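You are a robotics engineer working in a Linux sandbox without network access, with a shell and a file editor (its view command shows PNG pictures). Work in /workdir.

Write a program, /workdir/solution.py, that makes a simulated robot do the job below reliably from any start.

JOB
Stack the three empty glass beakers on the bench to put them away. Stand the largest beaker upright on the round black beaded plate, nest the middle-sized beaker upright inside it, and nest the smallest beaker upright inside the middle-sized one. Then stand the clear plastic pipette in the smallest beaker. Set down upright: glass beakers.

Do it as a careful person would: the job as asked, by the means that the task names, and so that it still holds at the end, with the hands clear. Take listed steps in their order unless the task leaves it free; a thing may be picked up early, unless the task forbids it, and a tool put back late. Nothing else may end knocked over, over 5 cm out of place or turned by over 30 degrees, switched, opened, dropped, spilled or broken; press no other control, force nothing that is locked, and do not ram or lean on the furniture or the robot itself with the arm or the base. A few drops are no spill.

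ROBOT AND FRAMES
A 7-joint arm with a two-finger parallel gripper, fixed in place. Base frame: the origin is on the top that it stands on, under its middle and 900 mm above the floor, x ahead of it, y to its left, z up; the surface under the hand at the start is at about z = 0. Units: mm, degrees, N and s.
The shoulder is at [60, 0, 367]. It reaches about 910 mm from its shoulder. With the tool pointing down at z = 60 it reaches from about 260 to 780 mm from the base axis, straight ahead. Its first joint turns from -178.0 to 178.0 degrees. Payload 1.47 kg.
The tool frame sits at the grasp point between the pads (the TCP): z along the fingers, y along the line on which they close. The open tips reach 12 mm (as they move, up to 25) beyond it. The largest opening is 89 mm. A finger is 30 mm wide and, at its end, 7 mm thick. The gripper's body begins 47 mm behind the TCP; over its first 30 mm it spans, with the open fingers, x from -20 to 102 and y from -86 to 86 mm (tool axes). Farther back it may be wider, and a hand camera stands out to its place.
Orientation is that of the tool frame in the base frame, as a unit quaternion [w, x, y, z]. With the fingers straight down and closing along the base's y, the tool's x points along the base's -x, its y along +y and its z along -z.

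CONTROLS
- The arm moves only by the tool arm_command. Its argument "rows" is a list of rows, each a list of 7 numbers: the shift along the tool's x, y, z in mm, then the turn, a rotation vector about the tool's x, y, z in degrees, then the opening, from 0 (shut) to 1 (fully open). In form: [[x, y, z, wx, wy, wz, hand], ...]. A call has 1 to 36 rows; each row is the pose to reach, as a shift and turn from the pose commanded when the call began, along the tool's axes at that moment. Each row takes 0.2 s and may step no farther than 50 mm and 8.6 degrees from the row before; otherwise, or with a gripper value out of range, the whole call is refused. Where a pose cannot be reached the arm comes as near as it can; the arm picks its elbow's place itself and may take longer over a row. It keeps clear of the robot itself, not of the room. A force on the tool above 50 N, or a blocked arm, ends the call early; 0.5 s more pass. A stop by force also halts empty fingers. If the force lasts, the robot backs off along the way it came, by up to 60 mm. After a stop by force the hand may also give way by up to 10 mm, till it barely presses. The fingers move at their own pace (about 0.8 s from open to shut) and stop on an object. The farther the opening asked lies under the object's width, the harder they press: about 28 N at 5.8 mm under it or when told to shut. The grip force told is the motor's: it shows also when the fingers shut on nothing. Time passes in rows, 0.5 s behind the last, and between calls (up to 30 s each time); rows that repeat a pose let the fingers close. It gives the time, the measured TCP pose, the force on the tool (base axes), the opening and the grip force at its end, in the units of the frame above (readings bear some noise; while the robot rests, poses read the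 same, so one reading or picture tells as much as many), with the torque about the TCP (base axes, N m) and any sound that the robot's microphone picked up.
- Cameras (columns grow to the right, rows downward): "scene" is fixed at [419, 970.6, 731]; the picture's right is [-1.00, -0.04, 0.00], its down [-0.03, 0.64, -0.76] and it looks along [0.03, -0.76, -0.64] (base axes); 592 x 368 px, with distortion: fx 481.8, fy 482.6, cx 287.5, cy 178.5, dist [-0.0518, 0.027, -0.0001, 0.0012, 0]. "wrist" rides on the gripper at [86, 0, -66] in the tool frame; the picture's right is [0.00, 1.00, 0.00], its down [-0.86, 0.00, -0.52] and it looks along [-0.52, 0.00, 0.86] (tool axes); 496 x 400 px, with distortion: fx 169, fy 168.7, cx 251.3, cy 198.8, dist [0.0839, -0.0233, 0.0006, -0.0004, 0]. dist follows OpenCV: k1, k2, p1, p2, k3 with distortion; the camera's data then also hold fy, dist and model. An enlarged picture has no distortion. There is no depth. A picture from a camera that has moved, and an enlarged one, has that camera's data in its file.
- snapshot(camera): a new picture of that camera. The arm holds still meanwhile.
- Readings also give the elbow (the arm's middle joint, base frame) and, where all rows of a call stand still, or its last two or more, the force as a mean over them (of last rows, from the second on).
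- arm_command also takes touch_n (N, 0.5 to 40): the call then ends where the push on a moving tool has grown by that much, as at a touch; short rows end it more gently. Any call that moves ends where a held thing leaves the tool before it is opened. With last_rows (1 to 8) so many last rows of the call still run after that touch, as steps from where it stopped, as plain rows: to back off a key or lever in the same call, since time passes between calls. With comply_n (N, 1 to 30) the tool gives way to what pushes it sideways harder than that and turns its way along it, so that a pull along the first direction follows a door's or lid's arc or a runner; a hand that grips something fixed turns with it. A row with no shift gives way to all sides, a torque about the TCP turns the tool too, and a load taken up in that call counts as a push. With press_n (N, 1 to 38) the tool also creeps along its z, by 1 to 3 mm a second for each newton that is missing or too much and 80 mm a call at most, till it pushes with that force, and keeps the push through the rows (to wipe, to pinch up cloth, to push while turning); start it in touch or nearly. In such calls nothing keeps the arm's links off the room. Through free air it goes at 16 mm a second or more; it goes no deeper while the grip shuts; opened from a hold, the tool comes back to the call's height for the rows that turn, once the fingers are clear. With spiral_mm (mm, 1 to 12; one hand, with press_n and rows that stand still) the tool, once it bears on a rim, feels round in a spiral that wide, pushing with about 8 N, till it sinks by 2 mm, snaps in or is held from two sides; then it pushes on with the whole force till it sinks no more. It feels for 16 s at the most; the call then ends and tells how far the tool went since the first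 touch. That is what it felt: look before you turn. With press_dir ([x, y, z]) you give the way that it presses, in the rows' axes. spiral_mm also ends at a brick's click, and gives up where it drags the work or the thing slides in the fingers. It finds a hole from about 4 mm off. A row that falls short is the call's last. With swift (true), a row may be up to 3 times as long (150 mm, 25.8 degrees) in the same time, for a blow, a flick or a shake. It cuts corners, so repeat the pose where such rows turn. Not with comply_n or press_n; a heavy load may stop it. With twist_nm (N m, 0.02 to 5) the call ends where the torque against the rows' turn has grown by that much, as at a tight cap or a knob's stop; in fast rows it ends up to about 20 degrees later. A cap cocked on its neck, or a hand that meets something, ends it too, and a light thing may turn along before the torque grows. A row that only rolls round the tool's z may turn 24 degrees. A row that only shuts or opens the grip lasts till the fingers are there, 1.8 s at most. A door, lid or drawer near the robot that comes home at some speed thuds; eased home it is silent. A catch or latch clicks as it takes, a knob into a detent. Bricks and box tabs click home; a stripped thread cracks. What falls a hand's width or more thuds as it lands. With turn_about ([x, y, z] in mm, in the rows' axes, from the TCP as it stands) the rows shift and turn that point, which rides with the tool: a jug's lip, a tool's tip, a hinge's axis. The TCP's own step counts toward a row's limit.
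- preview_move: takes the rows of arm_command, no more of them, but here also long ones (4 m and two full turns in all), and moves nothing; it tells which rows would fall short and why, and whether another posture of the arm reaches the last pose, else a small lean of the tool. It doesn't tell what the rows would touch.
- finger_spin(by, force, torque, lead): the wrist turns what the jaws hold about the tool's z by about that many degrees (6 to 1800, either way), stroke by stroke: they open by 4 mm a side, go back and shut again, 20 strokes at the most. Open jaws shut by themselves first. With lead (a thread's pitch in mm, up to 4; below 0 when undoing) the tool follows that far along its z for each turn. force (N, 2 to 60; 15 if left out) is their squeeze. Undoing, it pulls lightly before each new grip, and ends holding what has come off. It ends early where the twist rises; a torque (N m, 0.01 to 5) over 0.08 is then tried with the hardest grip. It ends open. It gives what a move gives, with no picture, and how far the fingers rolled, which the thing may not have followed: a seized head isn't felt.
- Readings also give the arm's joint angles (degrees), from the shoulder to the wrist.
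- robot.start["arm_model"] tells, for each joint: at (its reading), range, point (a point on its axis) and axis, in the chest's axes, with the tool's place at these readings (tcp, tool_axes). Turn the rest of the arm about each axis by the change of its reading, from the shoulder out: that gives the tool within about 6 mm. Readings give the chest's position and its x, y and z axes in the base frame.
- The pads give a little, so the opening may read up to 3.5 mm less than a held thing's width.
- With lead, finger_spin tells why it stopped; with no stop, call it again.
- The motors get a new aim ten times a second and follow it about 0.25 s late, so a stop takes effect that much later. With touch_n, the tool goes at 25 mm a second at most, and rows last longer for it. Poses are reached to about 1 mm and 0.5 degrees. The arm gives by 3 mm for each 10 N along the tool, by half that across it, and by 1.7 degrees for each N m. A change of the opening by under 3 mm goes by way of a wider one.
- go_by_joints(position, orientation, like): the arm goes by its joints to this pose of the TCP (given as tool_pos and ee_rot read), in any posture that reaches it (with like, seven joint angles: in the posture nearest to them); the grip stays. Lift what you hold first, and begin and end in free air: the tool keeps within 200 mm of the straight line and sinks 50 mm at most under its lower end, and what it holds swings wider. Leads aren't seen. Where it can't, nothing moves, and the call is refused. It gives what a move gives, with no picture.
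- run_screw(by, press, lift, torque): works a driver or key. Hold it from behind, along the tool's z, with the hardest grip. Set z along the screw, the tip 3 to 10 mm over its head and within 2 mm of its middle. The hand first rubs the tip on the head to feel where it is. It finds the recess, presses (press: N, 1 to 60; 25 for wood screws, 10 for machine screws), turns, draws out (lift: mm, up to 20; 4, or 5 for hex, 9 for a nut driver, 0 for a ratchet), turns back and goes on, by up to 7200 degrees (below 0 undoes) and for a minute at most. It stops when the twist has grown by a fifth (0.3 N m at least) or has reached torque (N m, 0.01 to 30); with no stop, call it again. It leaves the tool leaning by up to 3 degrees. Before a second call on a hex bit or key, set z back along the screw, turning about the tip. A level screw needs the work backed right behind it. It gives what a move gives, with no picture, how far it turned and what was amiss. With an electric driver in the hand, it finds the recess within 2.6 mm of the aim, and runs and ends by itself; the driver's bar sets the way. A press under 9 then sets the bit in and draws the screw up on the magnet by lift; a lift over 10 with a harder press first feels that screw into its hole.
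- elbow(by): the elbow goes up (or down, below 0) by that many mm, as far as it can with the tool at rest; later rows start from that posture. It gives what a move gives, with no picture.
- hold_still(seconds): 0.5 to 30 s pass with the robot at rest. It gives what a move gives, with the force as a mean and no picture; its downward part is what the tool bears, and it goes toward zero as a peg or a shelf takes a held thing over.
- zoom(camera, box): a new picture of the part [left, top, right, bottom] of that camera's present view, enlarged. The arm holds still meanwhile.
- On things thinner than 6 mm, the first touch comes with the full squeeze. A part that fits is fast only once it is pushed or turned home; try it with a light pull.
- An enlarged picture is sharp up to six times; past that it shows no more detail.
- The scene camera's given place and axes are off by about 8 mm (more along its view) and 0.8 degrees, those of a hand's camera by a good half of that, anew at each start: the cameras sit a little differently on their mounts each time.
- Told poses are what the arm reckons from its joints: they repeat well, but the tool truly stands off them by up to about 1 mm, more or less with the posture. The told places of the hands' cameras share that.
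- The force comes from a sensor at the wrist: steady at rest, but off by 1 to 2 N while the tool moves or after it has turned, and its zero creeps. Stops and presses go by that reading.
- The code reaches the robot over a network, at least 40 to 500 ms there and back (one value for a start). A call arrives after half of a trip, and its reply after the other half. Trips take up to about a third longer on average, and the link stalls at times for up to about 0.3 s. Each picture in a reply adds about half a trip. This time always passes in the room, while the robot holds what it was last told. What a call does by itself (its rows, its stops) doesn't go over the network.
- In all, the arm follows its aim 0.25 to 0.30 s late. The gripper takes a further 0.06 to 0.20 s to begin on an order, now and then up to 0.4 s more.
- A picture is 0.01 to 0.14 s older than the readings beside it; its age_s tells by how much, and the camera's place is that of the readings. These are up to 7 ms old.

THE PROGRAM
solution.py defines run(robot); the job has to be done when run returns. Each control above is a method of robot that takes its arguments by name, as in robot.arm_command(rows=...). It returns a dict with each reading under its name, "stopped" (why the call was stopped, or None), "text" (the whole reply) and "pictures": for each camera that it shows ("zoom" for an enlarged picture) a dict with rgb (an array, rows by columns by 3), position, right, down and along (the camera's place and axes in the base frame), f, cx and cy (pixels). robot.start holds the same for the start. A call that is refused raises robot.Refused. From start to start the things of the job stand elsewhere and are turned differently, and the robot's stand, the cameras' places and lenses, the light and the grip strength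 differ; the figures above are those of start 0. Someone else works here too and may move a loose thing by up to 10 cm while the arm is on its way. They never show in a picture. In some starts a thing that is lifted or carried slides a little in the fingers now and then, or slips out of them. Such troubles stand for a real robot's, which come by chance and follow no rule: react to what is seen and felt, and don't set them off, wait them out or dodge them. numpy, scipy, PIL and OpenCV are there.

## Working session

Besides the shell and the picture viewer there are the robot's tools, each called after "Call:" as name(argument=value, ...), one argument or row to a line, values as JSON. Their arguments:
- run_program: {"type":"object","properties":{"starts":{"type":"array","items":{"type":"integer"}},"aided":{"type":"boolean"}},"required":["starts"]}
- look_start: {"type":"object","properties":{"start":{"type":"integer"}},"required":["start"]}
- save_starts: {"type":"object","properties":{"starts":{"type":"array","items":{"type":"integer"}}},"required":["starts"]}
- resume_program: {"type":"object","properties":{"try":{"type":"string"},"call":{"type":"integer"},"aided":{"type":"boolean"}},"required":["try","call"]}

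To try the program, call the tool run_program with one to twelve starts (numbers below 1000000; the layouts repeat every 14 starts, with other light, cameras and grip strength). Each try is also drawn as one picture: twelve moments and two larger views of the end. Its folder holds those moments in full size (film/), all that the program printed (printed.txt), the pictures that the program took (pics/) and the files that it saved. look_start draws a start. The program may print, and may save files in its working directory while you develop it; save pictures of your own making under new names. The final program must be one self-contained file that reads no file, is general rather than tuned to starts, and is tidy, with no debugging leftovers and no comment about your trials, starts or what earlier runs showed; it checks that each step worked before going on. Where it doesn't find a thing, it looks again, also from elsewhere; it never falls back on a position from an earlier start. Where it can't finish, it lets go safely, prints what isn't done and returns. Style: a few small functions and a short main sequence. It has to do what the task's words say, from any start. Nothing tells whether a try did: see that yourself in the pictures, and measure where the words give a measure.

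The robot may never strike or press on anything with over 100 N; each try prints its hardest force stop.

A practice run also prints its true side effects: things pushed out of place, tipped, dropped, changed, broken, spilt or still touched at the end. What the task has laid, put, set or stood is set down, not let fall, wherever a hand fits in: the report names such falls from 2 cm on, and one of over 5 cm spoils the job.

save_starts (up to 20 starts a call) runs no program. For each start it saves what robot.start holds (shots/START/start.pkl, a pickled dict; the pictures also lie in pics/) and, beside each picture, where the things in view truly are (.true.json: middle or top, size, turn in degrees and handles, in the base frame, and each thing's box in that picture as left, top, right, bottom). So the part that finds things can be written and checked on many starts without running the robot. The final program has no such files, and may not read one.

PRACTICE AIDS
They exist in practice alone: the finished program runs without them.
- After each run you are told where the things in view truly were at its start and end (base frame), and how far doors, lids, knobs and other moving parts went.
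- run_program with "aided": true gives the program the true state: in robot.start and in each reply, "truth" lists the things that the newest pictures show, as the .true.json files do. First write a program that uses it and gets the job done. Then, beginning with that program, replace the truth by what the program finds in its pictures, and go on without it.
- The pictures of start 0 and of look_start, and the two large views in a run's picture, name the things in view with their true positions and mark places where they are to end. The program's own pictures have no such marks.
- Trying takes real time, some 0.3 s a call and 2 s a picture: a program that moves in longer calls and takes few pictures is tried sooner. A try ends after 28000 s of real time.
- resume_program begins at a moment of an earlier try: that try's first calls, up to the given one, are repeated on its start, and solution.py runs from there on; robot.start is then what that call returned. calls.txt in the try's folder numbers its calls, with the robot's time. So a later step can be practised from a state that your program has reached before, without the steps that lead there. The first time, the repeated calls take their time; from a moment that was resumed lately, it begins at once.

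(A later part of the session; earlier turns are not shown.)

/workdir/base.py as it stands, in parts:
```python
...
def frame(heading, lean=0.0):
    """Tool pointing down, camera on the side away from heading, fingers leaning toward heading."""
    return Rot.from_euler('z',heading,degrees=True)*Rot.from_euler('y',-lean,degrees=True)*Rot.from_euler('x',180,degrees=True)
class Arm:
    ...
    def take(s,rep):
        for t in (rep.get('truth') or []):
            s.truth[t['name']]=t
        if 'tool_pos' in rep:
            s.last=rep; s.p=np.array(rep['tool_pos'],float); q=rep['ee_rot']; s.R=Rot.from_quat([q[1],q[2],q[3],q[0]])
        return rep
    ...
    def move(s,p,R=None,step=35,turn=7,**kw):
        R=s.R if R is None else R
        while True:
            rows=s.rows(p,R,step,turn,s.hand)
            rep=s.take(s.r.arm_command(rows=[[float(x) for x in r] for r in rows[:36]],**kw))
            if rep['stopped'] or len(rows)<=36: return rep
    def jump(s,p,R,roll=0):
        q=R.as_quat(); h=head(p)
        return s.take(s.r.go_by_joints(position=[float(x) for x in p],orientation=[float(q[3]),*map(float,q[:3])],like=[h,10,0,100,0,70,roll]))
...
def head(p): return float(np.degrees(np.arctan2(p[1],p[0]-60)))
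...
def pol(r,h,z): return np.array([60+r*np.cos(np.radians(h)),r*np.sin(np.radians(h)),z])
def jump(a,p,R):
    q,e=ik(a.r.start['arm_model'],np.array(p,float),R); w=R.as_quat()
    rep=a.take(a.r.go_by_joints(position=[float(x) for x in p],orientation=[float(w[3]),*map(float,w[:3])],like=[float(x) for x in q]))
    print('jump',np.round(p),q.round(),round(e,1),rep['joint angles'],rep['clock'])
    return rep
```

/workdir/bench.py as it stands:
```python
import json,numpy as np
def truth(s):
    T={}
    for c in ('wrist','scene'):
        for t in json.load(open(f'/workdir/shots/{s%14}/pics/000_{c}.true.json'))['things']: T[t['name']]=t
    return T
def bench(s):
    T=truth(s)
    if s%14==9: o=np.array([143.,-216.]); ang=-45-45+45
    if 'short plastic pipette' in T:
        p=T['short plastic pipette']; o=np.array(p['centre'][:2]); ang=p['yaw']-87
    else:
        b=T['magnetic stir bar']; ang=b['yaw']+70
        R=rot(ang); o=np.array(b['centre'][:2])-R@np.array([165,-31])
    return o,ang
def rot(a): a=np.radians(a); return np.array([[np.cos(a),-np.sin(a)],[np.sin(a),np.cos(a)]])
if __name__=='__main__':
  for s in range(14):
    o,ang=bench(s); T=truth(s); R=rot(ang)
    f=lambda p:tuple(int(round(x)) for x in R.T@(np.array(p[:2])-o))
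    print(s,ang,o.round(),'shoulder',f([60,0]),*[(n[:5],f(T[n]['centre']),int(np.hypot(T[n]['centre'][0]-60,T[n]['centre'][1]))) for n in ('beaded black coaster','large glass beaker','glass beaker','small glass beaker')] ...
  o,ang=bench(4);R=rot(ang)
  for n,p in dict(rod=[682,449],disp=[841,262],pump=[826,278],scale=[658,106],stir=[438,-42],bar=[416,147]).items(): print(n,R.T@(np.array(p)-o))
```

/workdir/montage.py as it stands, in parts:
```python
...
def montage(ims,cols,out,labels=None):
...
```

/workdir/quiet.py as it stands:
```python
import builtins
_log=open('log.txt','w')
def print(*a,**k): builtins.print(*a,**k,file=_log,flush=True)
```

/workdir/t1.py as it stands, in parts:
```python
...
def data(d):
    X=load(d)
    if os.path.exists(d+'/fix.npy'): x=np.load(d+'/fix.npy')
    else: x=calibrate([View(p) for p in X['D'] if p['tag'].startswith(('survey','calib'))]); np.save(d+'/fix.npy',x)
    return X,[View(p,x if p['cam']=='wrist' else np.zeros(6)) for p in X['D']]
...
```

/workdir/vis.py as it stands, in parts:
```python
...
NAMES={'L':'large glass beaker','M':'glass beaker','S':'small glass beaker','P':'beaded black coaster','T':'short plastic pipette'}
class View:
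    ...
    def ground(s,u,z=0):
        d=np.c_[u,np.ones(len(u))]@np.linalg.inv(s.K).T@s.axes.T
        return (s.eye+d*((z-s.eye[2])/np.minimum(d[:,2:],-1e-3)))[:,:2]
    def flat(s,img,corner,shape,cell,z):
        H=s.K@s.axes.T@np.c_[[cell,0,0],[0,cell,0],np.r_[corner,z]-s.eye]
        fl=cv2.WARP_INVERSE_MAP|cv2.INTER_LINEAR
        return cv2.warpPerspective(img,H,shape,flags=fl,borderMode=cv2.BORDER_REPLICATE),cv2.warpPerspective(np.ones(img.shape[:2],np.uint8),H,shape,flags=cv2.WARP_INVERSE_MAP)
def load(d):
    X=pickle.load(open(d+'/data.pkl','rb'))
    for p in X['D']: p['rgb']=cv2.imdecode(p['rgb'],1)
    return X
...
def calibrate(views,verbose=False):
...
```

View /workdir/v/a.png

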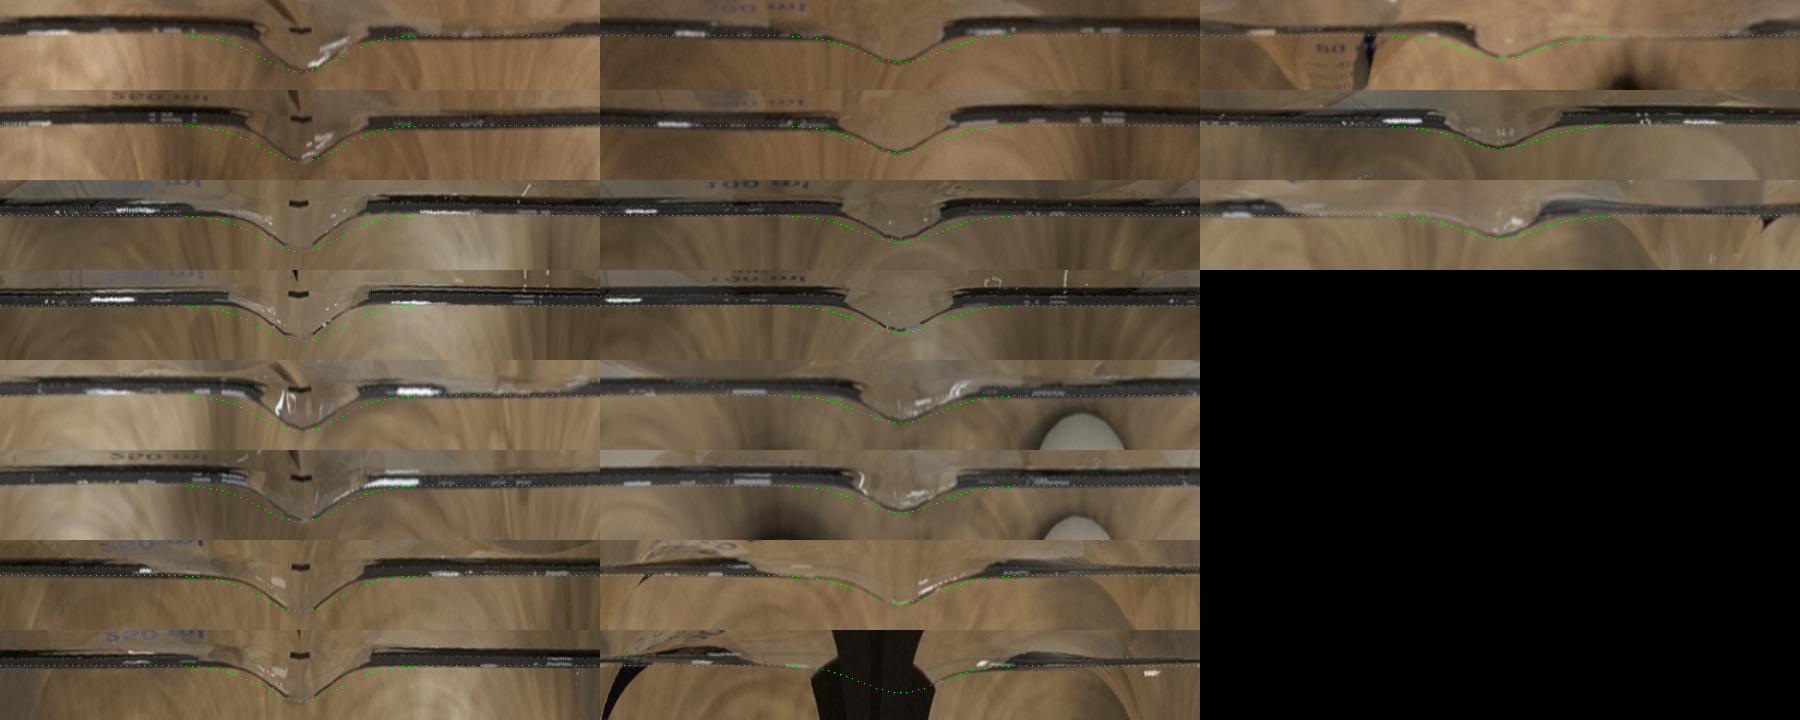

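```bash
cd /workdir
cat > t3.py <<'E'
from t1 import *
R0={'L':(36,94),'M':(27,72),'S':(23,59)}
def field(views,lo,shape,cell,z,sig=1.0,eps=2.):
    acc=np.zeros((3,shape[1],shape[0]),np.float32)
    for v in views:
        h,w=v.rgb.shape[:2]; G=(v.ground(np.array([[0,0],[w,0],[0,h],[w,h]]),z)-lo)/cell
        a=np.clip(G.min(0),0,shape).astype(int); b=np.clip(G.max(0),0,shape).astype(int)
        if (b-a<8).any(): continue
        g=np.log(cv2.cvtColor(v.rgb,cv2.COLOR_RGB2GRAY).astype(np.float32)+20)
        g,m=v.flat(g,lo+a*cell,tuple(b-a),cell,z); m=cv2.erode(m,np.ones((5,5)))
        if m.sum()<50: continue
        g=cv2.GaussianBlur(g,(0,0),sig)
        gx,gy=cv2.Sobel(g,-1,1,0),cv2.Sobel(g,-1,0,1); e=gx*gx+gy*gy
        n=m/(e+eps*eps*np.median(e[m>0])+1e-9)
        acc[:,a[1]:b[1],a[0]:b[0]]+=[(gx*gx-gy*gy)*n,2*gx*gy*n,m]
    return acc
def kern(R,phi,cell,width,halo=0):
    n=int((1.2*R+5*width)/cell)+1; y,x=np.mgrid[-n:n+1,-n:n+1]*cell
    t=(np.arctan2(y,x)-phi+np.pi)%(2*np.pi)-np.pi
    d=np.hypot(x,y)-R*(1+0.2*np.exp(-.5*(t/0.37)**2))
    gy,gx=np.gradient(d); nrm=2*np.arctan2(gy,gx)
    k=np.exp(-.5*(d/width)**2); s=k.sum(); k=(k-halo*np.exp(-.5*(d/width-3)**2))/s
    return (k*np.cos(nrm)).astype(np.float32),(k*np.sin(nrm)).astype(np.float32)
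def score(acc,R,cell,width,nphi,halo=0,prior=0):
    a,b=acc[:2]/(np.maximum(acc[2],1)+prior)
    F=lambda i,k:cv2.filter2D(i,-1,k,borderType=cv2.BORDER_CONSTANT)
    best=None
    for phi in np.arange(nphi)*2*np.pi/nphi:
        kc,ks=kern(R,phi,cell,width,halo); s=F(a,kc)+F(b,ks); best=s if best is None else np.maximum(best,s)
    return best
def peaks(s,lo,cell,n,rad=15):
    s=s.copy(); out=[]
    for _ in range(n):
        i=np.unravel_index(s.argmax(),s.shape); out.append((float(s[i]),lo+cell*np.array(i[::-1]))); cv2.circle(s,(int(i[1]),int(i[0])),int(rad/cell),-1,-1)
    return out
if __name__=='__main__':
  for d in sorted(glob.glob('runs/008*')):
    X,V=data(d); print(d)
    S=[v for v in V if v.tag.startswith(('survey'))]
    for k in 'LMS':
        c=np.array(X['T'][NAMES[k]]['centre'][:2]); R,z=R0[k]
        if '24' in d and k=='S': c=np.array([499,92.])
        lo=np.array([-300,-900.]); t=time.time()
        acc=field(S,lo,(1300,1800),1.0,z,0.7,2)
        s=score(acc,R-1,1.0,1.2,8,0,1); pk=peaks(s,lo,1.0,4,40)
        print(' ',k,[(round(a,2),int(np.linalg.norm(p-c))) for a,p in pk],round(time.time()-t,1),end=' fine ')
        for v in V:
            if v.tag[0]==k:
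                cell=0.3;n=400; lo=c-n/2*cell
                s=score(field([v],lo,(n,n),cell,z,1.0,2),R,cell,0.45,24,0.7); (a,p),(b,q)=peaks(s,lo,cell,2,8)
                print(f'{a:.2f}/{b:.2f}',(p-c).round(1),end=' ')
        print()
E
python3 t3.py
```

```text
runs/008_start15
  L [(0.33, 661), (0.32, 2), (0.24, 425), (0.23, 581)] 2.0 fine 0.50/0.23 [0.6 1.2] 0.62/0.22 [0.6 0.6] 0.56/0.21 [0.6 0.3] 
  M [(0.46, 609), (0.34, 490), (0.28, 415), (0.28, 460)] 2.0 fine 0.54/0.21 [1.5 0.3] 0.64/0.19 [0.9 0.3] 0.64/0.23 [0.9 0. ] 
  S [(0.41, 703), (0.39, 1), (0.36, 618), (0.35, 660)] 2.2 fine 0.50/0.16 [-0.3 -0.6] 0.48/0.20 [ 0.  -0.6] 0.37/0.18 [ 0.  -0.6] 
runs/008_start16
  L [(0.33, 1), (0.27, 409), (0.23, 686), (0.23, 461)] 1.9 fine 0.55/0.23 [ 0.3 -0.6] 0.58/0.24 [ 0.  -0.6] 0.60/0.21 [-0.3 -0.3] 
  M [(0.27, 578), (0.26, 686), (0.25, 760), (0.23, 673)] 2.1 fine 0.62/0.20 [ 0.  -0.6] 0.65/0.22 [ 0.  -0.3] 0.63/0.19 [0. 0.] 
  S [(0.42, 1), (0.26, 739), (0.25, 537), (0.24, 671)] 2.4 fine 0.56/0.19 [ 0.  -0.6] 0.62/0.20 [ 0.  -0.3] 0.63/0.19 [-0.3 -0.3] 
runs/008_start23
  L [(0.37, 1), (0.28, 727), (0.26, 437), (0.25, 227)] 1.8 fine 0.55/0.19 [ 0.9 -0.6] 0.64/0.24 [ 0.3 -0.6] 0.62/0.21 [ 0.3 -0.6] 
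  M [(0.36, 400), (0.35, 582), (0.3, 1), (0.27, 773)] 1.4 fine 0.51/0.23 [ 0.3 -0.3] 0.60/0.25 [ 0.3 -0.3] 0.64/0.23 [ 0.3 -0.3] 
  S [(0.44, 1), (0.4, 614), (0.32, 574), (0.26, 309)] 2.2 fine 0.57/0.16 [0.6 0. ] 0.58/0.16 [0.6 0.3] 0.40/0.18 [0.6 0. ] 
runs/008_start24
  L [(0.28, 706), (0.26, 0), (0.25, 133), (0.22, 498)] 1.9 fine 0.58/0.20 [0.3 0. ] 0.62/0.22 [ 0.  -0.3] 0.62/0.20 [-0.6 -0.3] 
  M [(0.47, 1), (0.34, 308), (0.28, 521), (0.27, 679)] 2.3 fine 0.51/0.18 [ 0.  -0.3] 0.55/0.18 [-0.3  0.3] 0.43/0.17 [-0.3 -0.3] 
  S [(0.55, 1), (0.32, 478), (0.27, 304), (0.24, 225)] 2.5 fine 0.67/0.20 [-0.3 -0.6] 0.61/0.18 [-0.6 -0.3] 0.18/0.16 [-48.3 -34.5] 
```

```bash
cd /workdir
cat > exp.py <<'E'
NAMES={'L':'large glass beaker','M':'glass beaker','S':'small glass beaker','P':'beaded black coaster','T':'short plastic pipette'}
def run(robot):
    a=Arm(robot); T=a.truth; D=[]; W=robot.start['pictures']['wrist']
    def keep(tag,rep,cam):
        a.take(rep); p=dict(list(rep['pictures'].values())[0]); p['rgb']=cv2.imencode('.png',p['rgb'])[1]
        p.update(tag=tag,cam=cam,tool=(a.p,a.R.as_matrix()),width=a.last['width']); D.append(p)
    def settle(): a.take(robot.hold_still(seconds=0.5))
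    keep('scene',robot.zoom(camera='scene',box=[0,0,592,368]),'scene')
    P=np.array(T[NAMES['P']]['centre']); h0=head(P)
    st=[(-40,400,320,0,0),(0,400,320,0,0),(40,400,320,0,0),(15,640,320,0,20),(-10,640,320,0,20),(-35,640,320,0,20)]
    for k,(dh,r,z,yaw,lean) in enumerate(st):
        if k==0: jump(a,pol(r,h0+dh,z),frame(h0+dh+yaw,lean))
        else: a.move(pol(r,h0+dh,z),frame(h0+dh+yaw,lean),step=45,turn=8)
        settle()
        for x in (68,238):
            for y in (0,85): keep(f'survey{k}',robot.zoom(camera='wrist',box=[x,y,x+190,y+145]),'wrist')
    for yaw in (-90,0,90):
        p=pol(450,h0-10,260); R=frame(h0-10+yaw)
        jump(a,p,R)
        settle(); keep('calib',robot.zoom(camera='wrist',box=[148,60,348,221]),'wrist')
    pickle.dump(dict(D=D,T=T,start=robot.start),open('data.pkl','wb'))
E
cat base.py quiet.py exp.py > solution.py
```

```text
(no output)
```

Call:
run_program(
  starts=[17,21,26,37,38,22],
  aided=true,
)

```text
start 17: the program ran to its end; ended at 36 s after 46 calls; force stops 0; side effects: none; picture: runs/009_start17/film.png
truly, at the start (base frame, mm): large glass beaker middle [743.0, 359.0, 48.0], turned 127.0 degrees; beaded black coaster middle [194.0, 171.0, 11.0], turned -40.0 degrees; glass beaker middle [643.0, 574.0, 37.0], turned 22.0 degrees; small glass beaker middle [497.0, 408.0, 30.0], turned 110.0 degrees; short plastic pipette middle [313.0, 87.0, 5.0], turned 132.0 degrees; magnetic stir bar middle [452.0, 183.0, 4.0], turned -25.0 degrees; stirrer speed dial middle [400.0, 13.0, 57.0], turned to 0.0 degrees (shut 0.0, open 270.0); magnetic stirrer middle [474.0, -7.0, 25.0], turned -135.0 degrees; scale tare button middle [593.0, 164.0, 19.0], slid to -0.0 (shut 0.0, open 2.0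); perfume bottle cap middle [205.0, -106.0, 73.0], turned -130.0 degrees
truly, at the end (base frame, mm): large glass beaker middle [743.0, 359.0, 48.0], turned 127.0 degrees; beaded black coaster middle [194.0, 171.0, 11.0], turned -40.0 degrees; glass beaker middle [643.0, 574.0, 37.0], turned 22.0 degrees; small glass beaker middle [497.0, 408.0, 30.0], turned 110.0 degrees; short plastic pipette middle [313.0, 87.0, 5.0], turned 132.0 degrees; magnetic stir bar middle [452.0, 183.0, 4.0], turned -25.0 degrees; scale tare button middle [593.0, 164.0, 19.0], slid to -0.0 (shut 0.0, open 2.0); stirrer speed dial middle [400.0, 13.0, 57.0], turned to 0.0 degrees (shut 0.0, open 270.0); magnetic stirrer middle [474.0, -7.0, 25.0], turned -135.0 degrees; scale middle [693.0, 142.0, 9.0], turned -135.0 degrees
truly, parts that move: stirrer speed dial turns from 0 (shut) to 270 (open) degrees: 0 at the start, 0 to 0 on the way, 0 at the end; scale tare button slides from 0 (shut) to 2 (open) mm: -0 at the start, -0 to -0 on the way, -0 at the end; alcohol pump slides from 0 (shut) to 13 (open) mm: -0 at the start, -0 to -0 on the way, -0 at the end

start 21: the program ran to its end; ended at 50 s after 46 calls; force stops 0; side effects: none; picture: runs/009_start21/film.png
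truly, at the start (base frame, mm): large glass beaker middle [808.0, -257.0, 48.0], turned -34.0 degrees; beaded black coaster middle [426.0, -9.0, 11.0], turned -56.0 degrees; glass beaker middle [529.0, -188.0, 37.0], turned 17.0 degrees; small glass beaker middle [883.0, -68.0, 30.0], turned -159.0 degrees; short plastic pipette middle [283.0, -160.0, 5.0], turned 87.0 degrees; stirrer speed dial middle [292.0, -274.0, 57.0], turned to 0.0 degrees (shut 0.0, open 270.0); magnetic stirrer middle [330.0, -340.0, 25.0], turned 180.0 degrees; dropper cap middle [160.0, -420.0, 85.0], turned 180.0 degrees; scale tare button middle [535.0, -304.0, 19.0], slid to -0.0 (shut 0.0, open 2.0); dropper bottle middle [160.0, -420.0, 64.0], turned 180.0 degrees; magnetic stirrer plug middle [450.0, -638.0, 110.0], turned 180.0 degrees; magnetic stir bar middle [448.0, -191.0, 4.0], turned -70.0 degrees; magnetic stirrer cord middle [413.0, -547.0, 15.0]; dropper cap middle [75.0, -420.0, 85.0], turned -173.0 degrees; scale middle [590.0, -390.0, 9.0], turned 180.0 degrees; unlabelled perfume bottle middle [150.0, -310.0, 36.0], turned 175.0 degrees
truly, at the end (base frame, mm): large glass beaker middle [808.0, -257.0, 48.0], turned -34.0 degrees; beaded black coaster middle [426.0, -9.0, 11.0], turned -56.0 degrees; glass beaker middle [529.0, -188.0, 37.0], turned 17.0 degrees; small glass beaker middle [883.0, -68.0, 30.0], turned -159.0 degrees; short plastic pipette middle [283.0, -160.0, 5.0], turned 87.0 degrees; magnetic stir bar middle [448.0, -191.0, 4.0], turned -70.0 degrees; scale tare button middle [535.0, -304.0, 19.0], slid to -0.0 (shut 0.0, open 2.0); stirrer speed dial middle [292.0, -274.0, 57.0], turned to 0.0 degrees (shut 0.0, open 270.0); magnetic stirrer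 middle [330.0, -340.0, 25.0], turned 180.0 degrees; scale middle [590.0, -390.0, 9.0], turned 180.0 degrees; stirring rod middle [850.0, -165.0, 3.0], turned 0.0 degrees; alcohol pump middle [830.0, -388.0, 199.0], slid to -0.0 (shut 0.0, open 13.0)
truly, parts that move: stirrer speed dial turns from 0 (shut) to 270 (open) degrees: 0 at the start, 0 to 0 on the way, 0 at the end; scale tare button slides from 0 (shut) to 2 (open) mm: -0 at the start, -0 to -0 on the way, -0 at the end; alcohol pump slides from 0 (shut) to 13 (open) mm: -0 at the start, -0 to -0 on the way, -0 at the end

start 26: the program ran to its end; ended at 46 s after 46 calls; force stops 0; side effects: none; picture: runs/009_start26/film.png
truly, at the start (base frame, mm): large glass beaker middle [756.0, 374.0, 48.0], turned 141.0 degrees; beaded black coaster middle [403.0, 373.0, 11.0], turned 84.0 degrees; glass beaker middle [598.0, 447.0, 37.0], turned 126.0 degrees; small glass beaker middle [549.0, 274.0, 30.0], turned 70.0 degrees; short plastic pipette middle [348.0, 123.0, 5.0], turned 132.0 degrees; magnetic stir bar middle [487.0, 218.0, 4.0], turned -25.0 degrees; stirrer speed dial middle [436.0, 48.0, 57.0], turned to 0.0 degrees (shut 0.0, open 270.0); scale tare button middle [629.0, 199.0, 19.0], slid to -0.0 (shut 0.0, open 2.0); magnetic stirrer middle [509.0, 28.0, 25.0], turned -135.0 degrees
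truly, at the end (base frame, mm): large glass beaker middle [756.0, 374.0, 48.0], turned 141.0 degrees; beaded black coaster middle [403.0, 373.0, 11.0], turned 84.0 degrees; glass beaker middle [598.0, 447.0, 37.0], turned 126.0 degrees; small glass beaker middle [549.0, 274.0, 30.0], turned 70.0 degrees; short plastic pipette middle [348.0, 123.0, 5.0], turned 132.0 degrees; magnetic stir bar middle [487.0, 218.0, 4.0], turned -25.0 degrees; stirrer speed dial middle [436.0, 48.0, 57.0], turned to 0.0 degrees (shut 0.0, open 270.0); scale tare button middle [629.0, 199.0, 19.0], slid to -0.0 (shut 0.0, open 2.0); magnetic stirrer middle [509.0, 28.0, 25.0], turned -135.0 degrees; scale middle [728.0, 177.0, 9.0], turned -135.0 degrees; unlabelled perfume bottle middle [361.0, -78.0, 36.0], turned -140.0 degrees; perfume bottle cap middle [240.0, -71.0, 73.0], turned -130.0 degrees; dropper cap middle [445.0, -148.0, 85.0], turned -135.0 degrees
truly, parts that move: stirrer speed dial turns from 0 (shut) to 270 (open) degrees: 0 at the start, 0 to 0 on the way, 0 at the end; scale tare button slides from 0 (shut) to 2 (open) mm: -0 at the start, -0 to -0 on the way, -0 at the end; alcohol pump slides from 0 (shut) to 13 (open) mm: -0 at the start, -0 to -0 on the way, -0 at the end

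start 37: the program ran to its end; ended at 42 s after 46 calls; force stops 0; side effects: none; picture: runs/009_start37/film.png
truly, at the start (base frame, mm): large glass beaker middle [513.0, -631.0, 48.0], turned 178.0 degrees; beaded black coaster middle [231.0, -242.0, 11.0], turned -96.0 degrees; glass beaker middle [156.0, -728.0, 37.0], turned -153.0 degrees; small glass beaker middle [298.0, -504.0, 30.0], turned 179.0 degrees; short plastic pipette middle [17.0, -242.0, 5.0], turned 42.0 degrees; magnetic stir bar middle [112.0, -381.0, 4.0], turned -115.0 degrees; scale tare button middle [93.0, -523.0, 19.0], slid to -0.0 (shut 0.0, open 2.0); stirrer speed dial middle [-58.0, -330.0, 57.0], turned to 0.0 degrees (shut 0.0, open 270.0)
truly, at the end (base frame, mm): large glass beaker middle [513.0, -631.0, 48.0], turned 178.0 degrees; beaded black coaster middle [231.0, -242.0, 11.0], turned -96.0 degrees; glass beaker middle [156.0, -728.0, 37.0], turned -153.0 degrees; small glass beaker middle [298.0, -504.0, 30.0], turned 179.0 degrees; short plastic pipette middle [17.0, -242.0, 5.0], turned 42.0 degrees; magnetic stir bar middle [112.0, -381.0, 4.0], turned -115.0 degrees; scale tare button middle [93.0, -523.0, 19.0], slid to -0.0 (shut 0.0, open 2.0); scale middle [71.0, -622.0, 9.0], turned 135.0 degrees; stirrer speed dial middle [-58.0, -330.0, 57.0], turned to 0.0 degrees (shut 0.0, open 270.0); stirring rod middle [414.0, -647.0, 3.0], turned -45.0 degrees; alcohol pump middle [242.0, -790.0, 199.0], slid to -0.0 (shut 0.0, open 13.0); magnetic stirrer middle [-78.0, -403.0, 25.0], turned 135.0 degrees; alcohol dispenser middle [226.0, -806.0, 84.0], turned 135.0 degrees
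truly, parts that move: scale tare button slides from 0 (shut) to 2 (open) mm: -0 at the start, -0 to -0 on the way, -0 at the end; stirrer speed dial turns from 0 (shut) to 270 (open) degrees: 0 at the start, 0 to 0 on the way, 0 at the end; alcohol pump slides from 0 (shut) to 13 (open) mm: -0 at the start, -0 to -0 on the way, -0 at the end

start 38: the program ran to its end; ended at 45 s after 46 calls; force stops 0; side effects: none; picture: runs/009_start38/film.png
truly, at the start (base frame, mm): large glass beaker middle [798.0, -263.0, 48.0], turned 16.0 degrees; beaded black coaster middle [357.0, 50.0, 11.0], turned 177.0 degrees; glass beaker middle [504.0, -213.0, 37.0], turned 173.0 degrees; small glass beaker middle [499.0, 92.0, 30.0], turned 88.0 degrees; short plastic pipette middle [183.0, -160.0, 5.0], turned 87.0 degrees
truly, at the end (base frame, mm): large glass beaker middle [798.0, -263.0, 48.0], turned 16.0 degrees; beaded black coaster middle [357.0, 50.0, 11.0], turned 177.0 degrees; glass beaker middle [504.0, -213.0, 37.0], turned 173.0 degrees; small glass beaker middle [499.0, 92.0, 30.0], turned 88.0 degrees; short plastic pipette middle [183.0, -160.0, 5.0], turned 87.0 degrees; magnetic stir bar middle [348.0, -191.0, 4.0], turned -70.0 degrees; stirring rod middle [750.0, -165.0, 3.0], turned 0.0 degrees; scale tare button middle [435.0, -304.0, 19.0], slid to -0.0 (shut 0.0, open 2.0); alcohol pump middle [730.0, -388.0, 199.0], slid to -0.0 (shut 0.0, open 13.0)
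truly, parts that move: scale tare button slides from 0 (shut) to 2 (open) mm: -0 at the start, -0 to -0 on the way, -0 at the end; stirrer speed dial turns from 0 (shut) to 270 (open) degrees: 0 at the start, 0 to 0 on the way, 0 at the end; alcohol pump slides from 0 (shut) to 13 (open) mm: -0 at the start, -0 to -0 on the way, -0 at the end

start 22: the program ran to its end; ended at 47 s after 46 calls; force stops 0; side effects: none; picture: runs/009_start22/film.png
truly, at the start (base frame, mm): large glass beaker middle [690.0, 38.0, 48.0], turned -144.0 degrees; beaded black coaster middle [272.0, -49.0, 11.0], turned -89.0 degrees; glass beaker middle [827.0, -220.0, 37.0], turned -146.0 degrees; small glass beaker middle [536.0, 50.0, 30.0], turned 93.0 degrees; magnetic stir bar middle [348.0, -191.0, 4.0], turned -70.0 degrees; scale tare button middle [435.0, -304.0, 19.0], slid to -0.0 (shut 0.0, open 2.0); stirrer speed dial middle [192.0, -274.0, 57.0], turned to 0.0 degrees (shut 0.0, open 270.0); stirring rod middle [750.0, -165.0, 3.0], turned 0.0 degrees; alcohol pump middle [730.0, -388.0, 199.0], slid to -0.0 (shut 0.0, open 13.0)
truly, at the end (base frame, mm): large glass beaker middle [690.0, 38.0, 48.0], turned -144.0 degrees; beaded black coaster middle [272.0, -49.0, 11.0], turned -89.0 degrees; glass beaker middle [827.0, -220.0, 37.0], turned -146.0 degrees; small glass beaker middle [536.0, 50.0, 30.0], turned 93.0 degrees; short plastic pipette middle [183.0, -160.0, 5.0], turned 87.0 degrees; scale tare button middle [435.0, -304.0, 19.0], slid to -0.0 (shut 0.0, open 2.0); magnetic stir bar middle [348.0, -191.0, 4.0], turned -70.0 degrees; scale middle [490.0, -390.0, 9.0], turned 180.0 degrees; alcohol pump middle [730.0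, -388.0, 199.0], slid to -0.0 (shut 0.0, open 13.0); stirrer speed dial middle [192.0, -274.0, 57.0], turned to 0.0 degrees (shut 0.0, open 270.0); stirring rod middle [750.0, -165.0, 3.0], turned 0.0 degrees; magnetic stirrer middle [230.0, -340.0, 25.0], turned 180.0 degrees; alcohol dispenser middle [730.0, -410.0, 84.0], turned 180.0 degrees
truly, parts that move: scale tare button slides from 0 (shut) to 2 (open) mm: -0 at the start, -0 to -0 on the way, -0 at the end; stirrer speed dial turns from 0 (shut) to 270 (open) degrees: 0 at the start, 0 to 0 on the way, 0 at the end; alcohol pump slides from 0 (shut) to 13 (open) mm: -0 at the start, -0 to -0 on the way, -0 at the end
```

```bash
cd /workdir
cat > t4.py <<'E'
from t3 import *
from bench import bench,rot
def warmth(rgb,sig=1.0):
    f=cv2.GaussianBlur(rgb.astype(np.float32),(0,0),sig)+8
    return np.log(f[...,0]/f[...,2])
if __name__=='__main__':
  ims=[]
  for d in sorted(glob.glob('runs/009*')):
    X,V=data(d); S=[v for v in V if v.tag!='scene']
    W=np.concatenate([warmth(v.rgb)[::4,::4].ravel() for v in S]); 
    print(d,np.percentile(W,[2,10,25,50,75,90]).round(2),np.load(d+'/fix.npy').round(1))
    for v in (S[5],S[-5]):
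        ims.append(cv2.resize(v.rgb[...,::-1],(310,236),interpolation=cv2.INTER_AREA))
        ims.append(cv2.resize(cv2.applyColorMap(np.clip((warmth(v.rgb)+.1)*255/1.0,0,255).astype(np.uint8),cv2.COLORMAP_TURBO),(310,236),interpolation=cv2.INTER_AREA))
  montage(ims,6,'v/a.png')
E
python3 t4.py
```

```text
runs/009_start17 [0.04 0.06 0.08 0.37 0.47 0.5 ] [ 1.5  1.   3.   0.3  0.2 -0. ]
runs/009_start21 [0.18 0.2  0.22 0.51 0.62 0.65] [-4.2  3.8 -1.5  0.2 -0.3  0.1]
runs/009_start22 [0.08 0.1  0.12 0.41 0.49 0.51] [-5.2  0.1 10.7  0.  -0.2  0.2]
runs/009_start26 [0.   0.04 0.06 0.34 0.44 0.46] [-1.6  1.1 -0.7  0.2 -0.2 -0.3]
runs/009_start37 [0.06 0.09 0.11 0.39 0.49 0.51] [-3.1  2.4  9.7 -0.3 -0.1  0.4]
runs/009_start38 [-0.08 -0.02  0.    0.18  0.38  0.41] [ 0.4 -1.7 -4.8 -0.4 -0.6  0.1]
```

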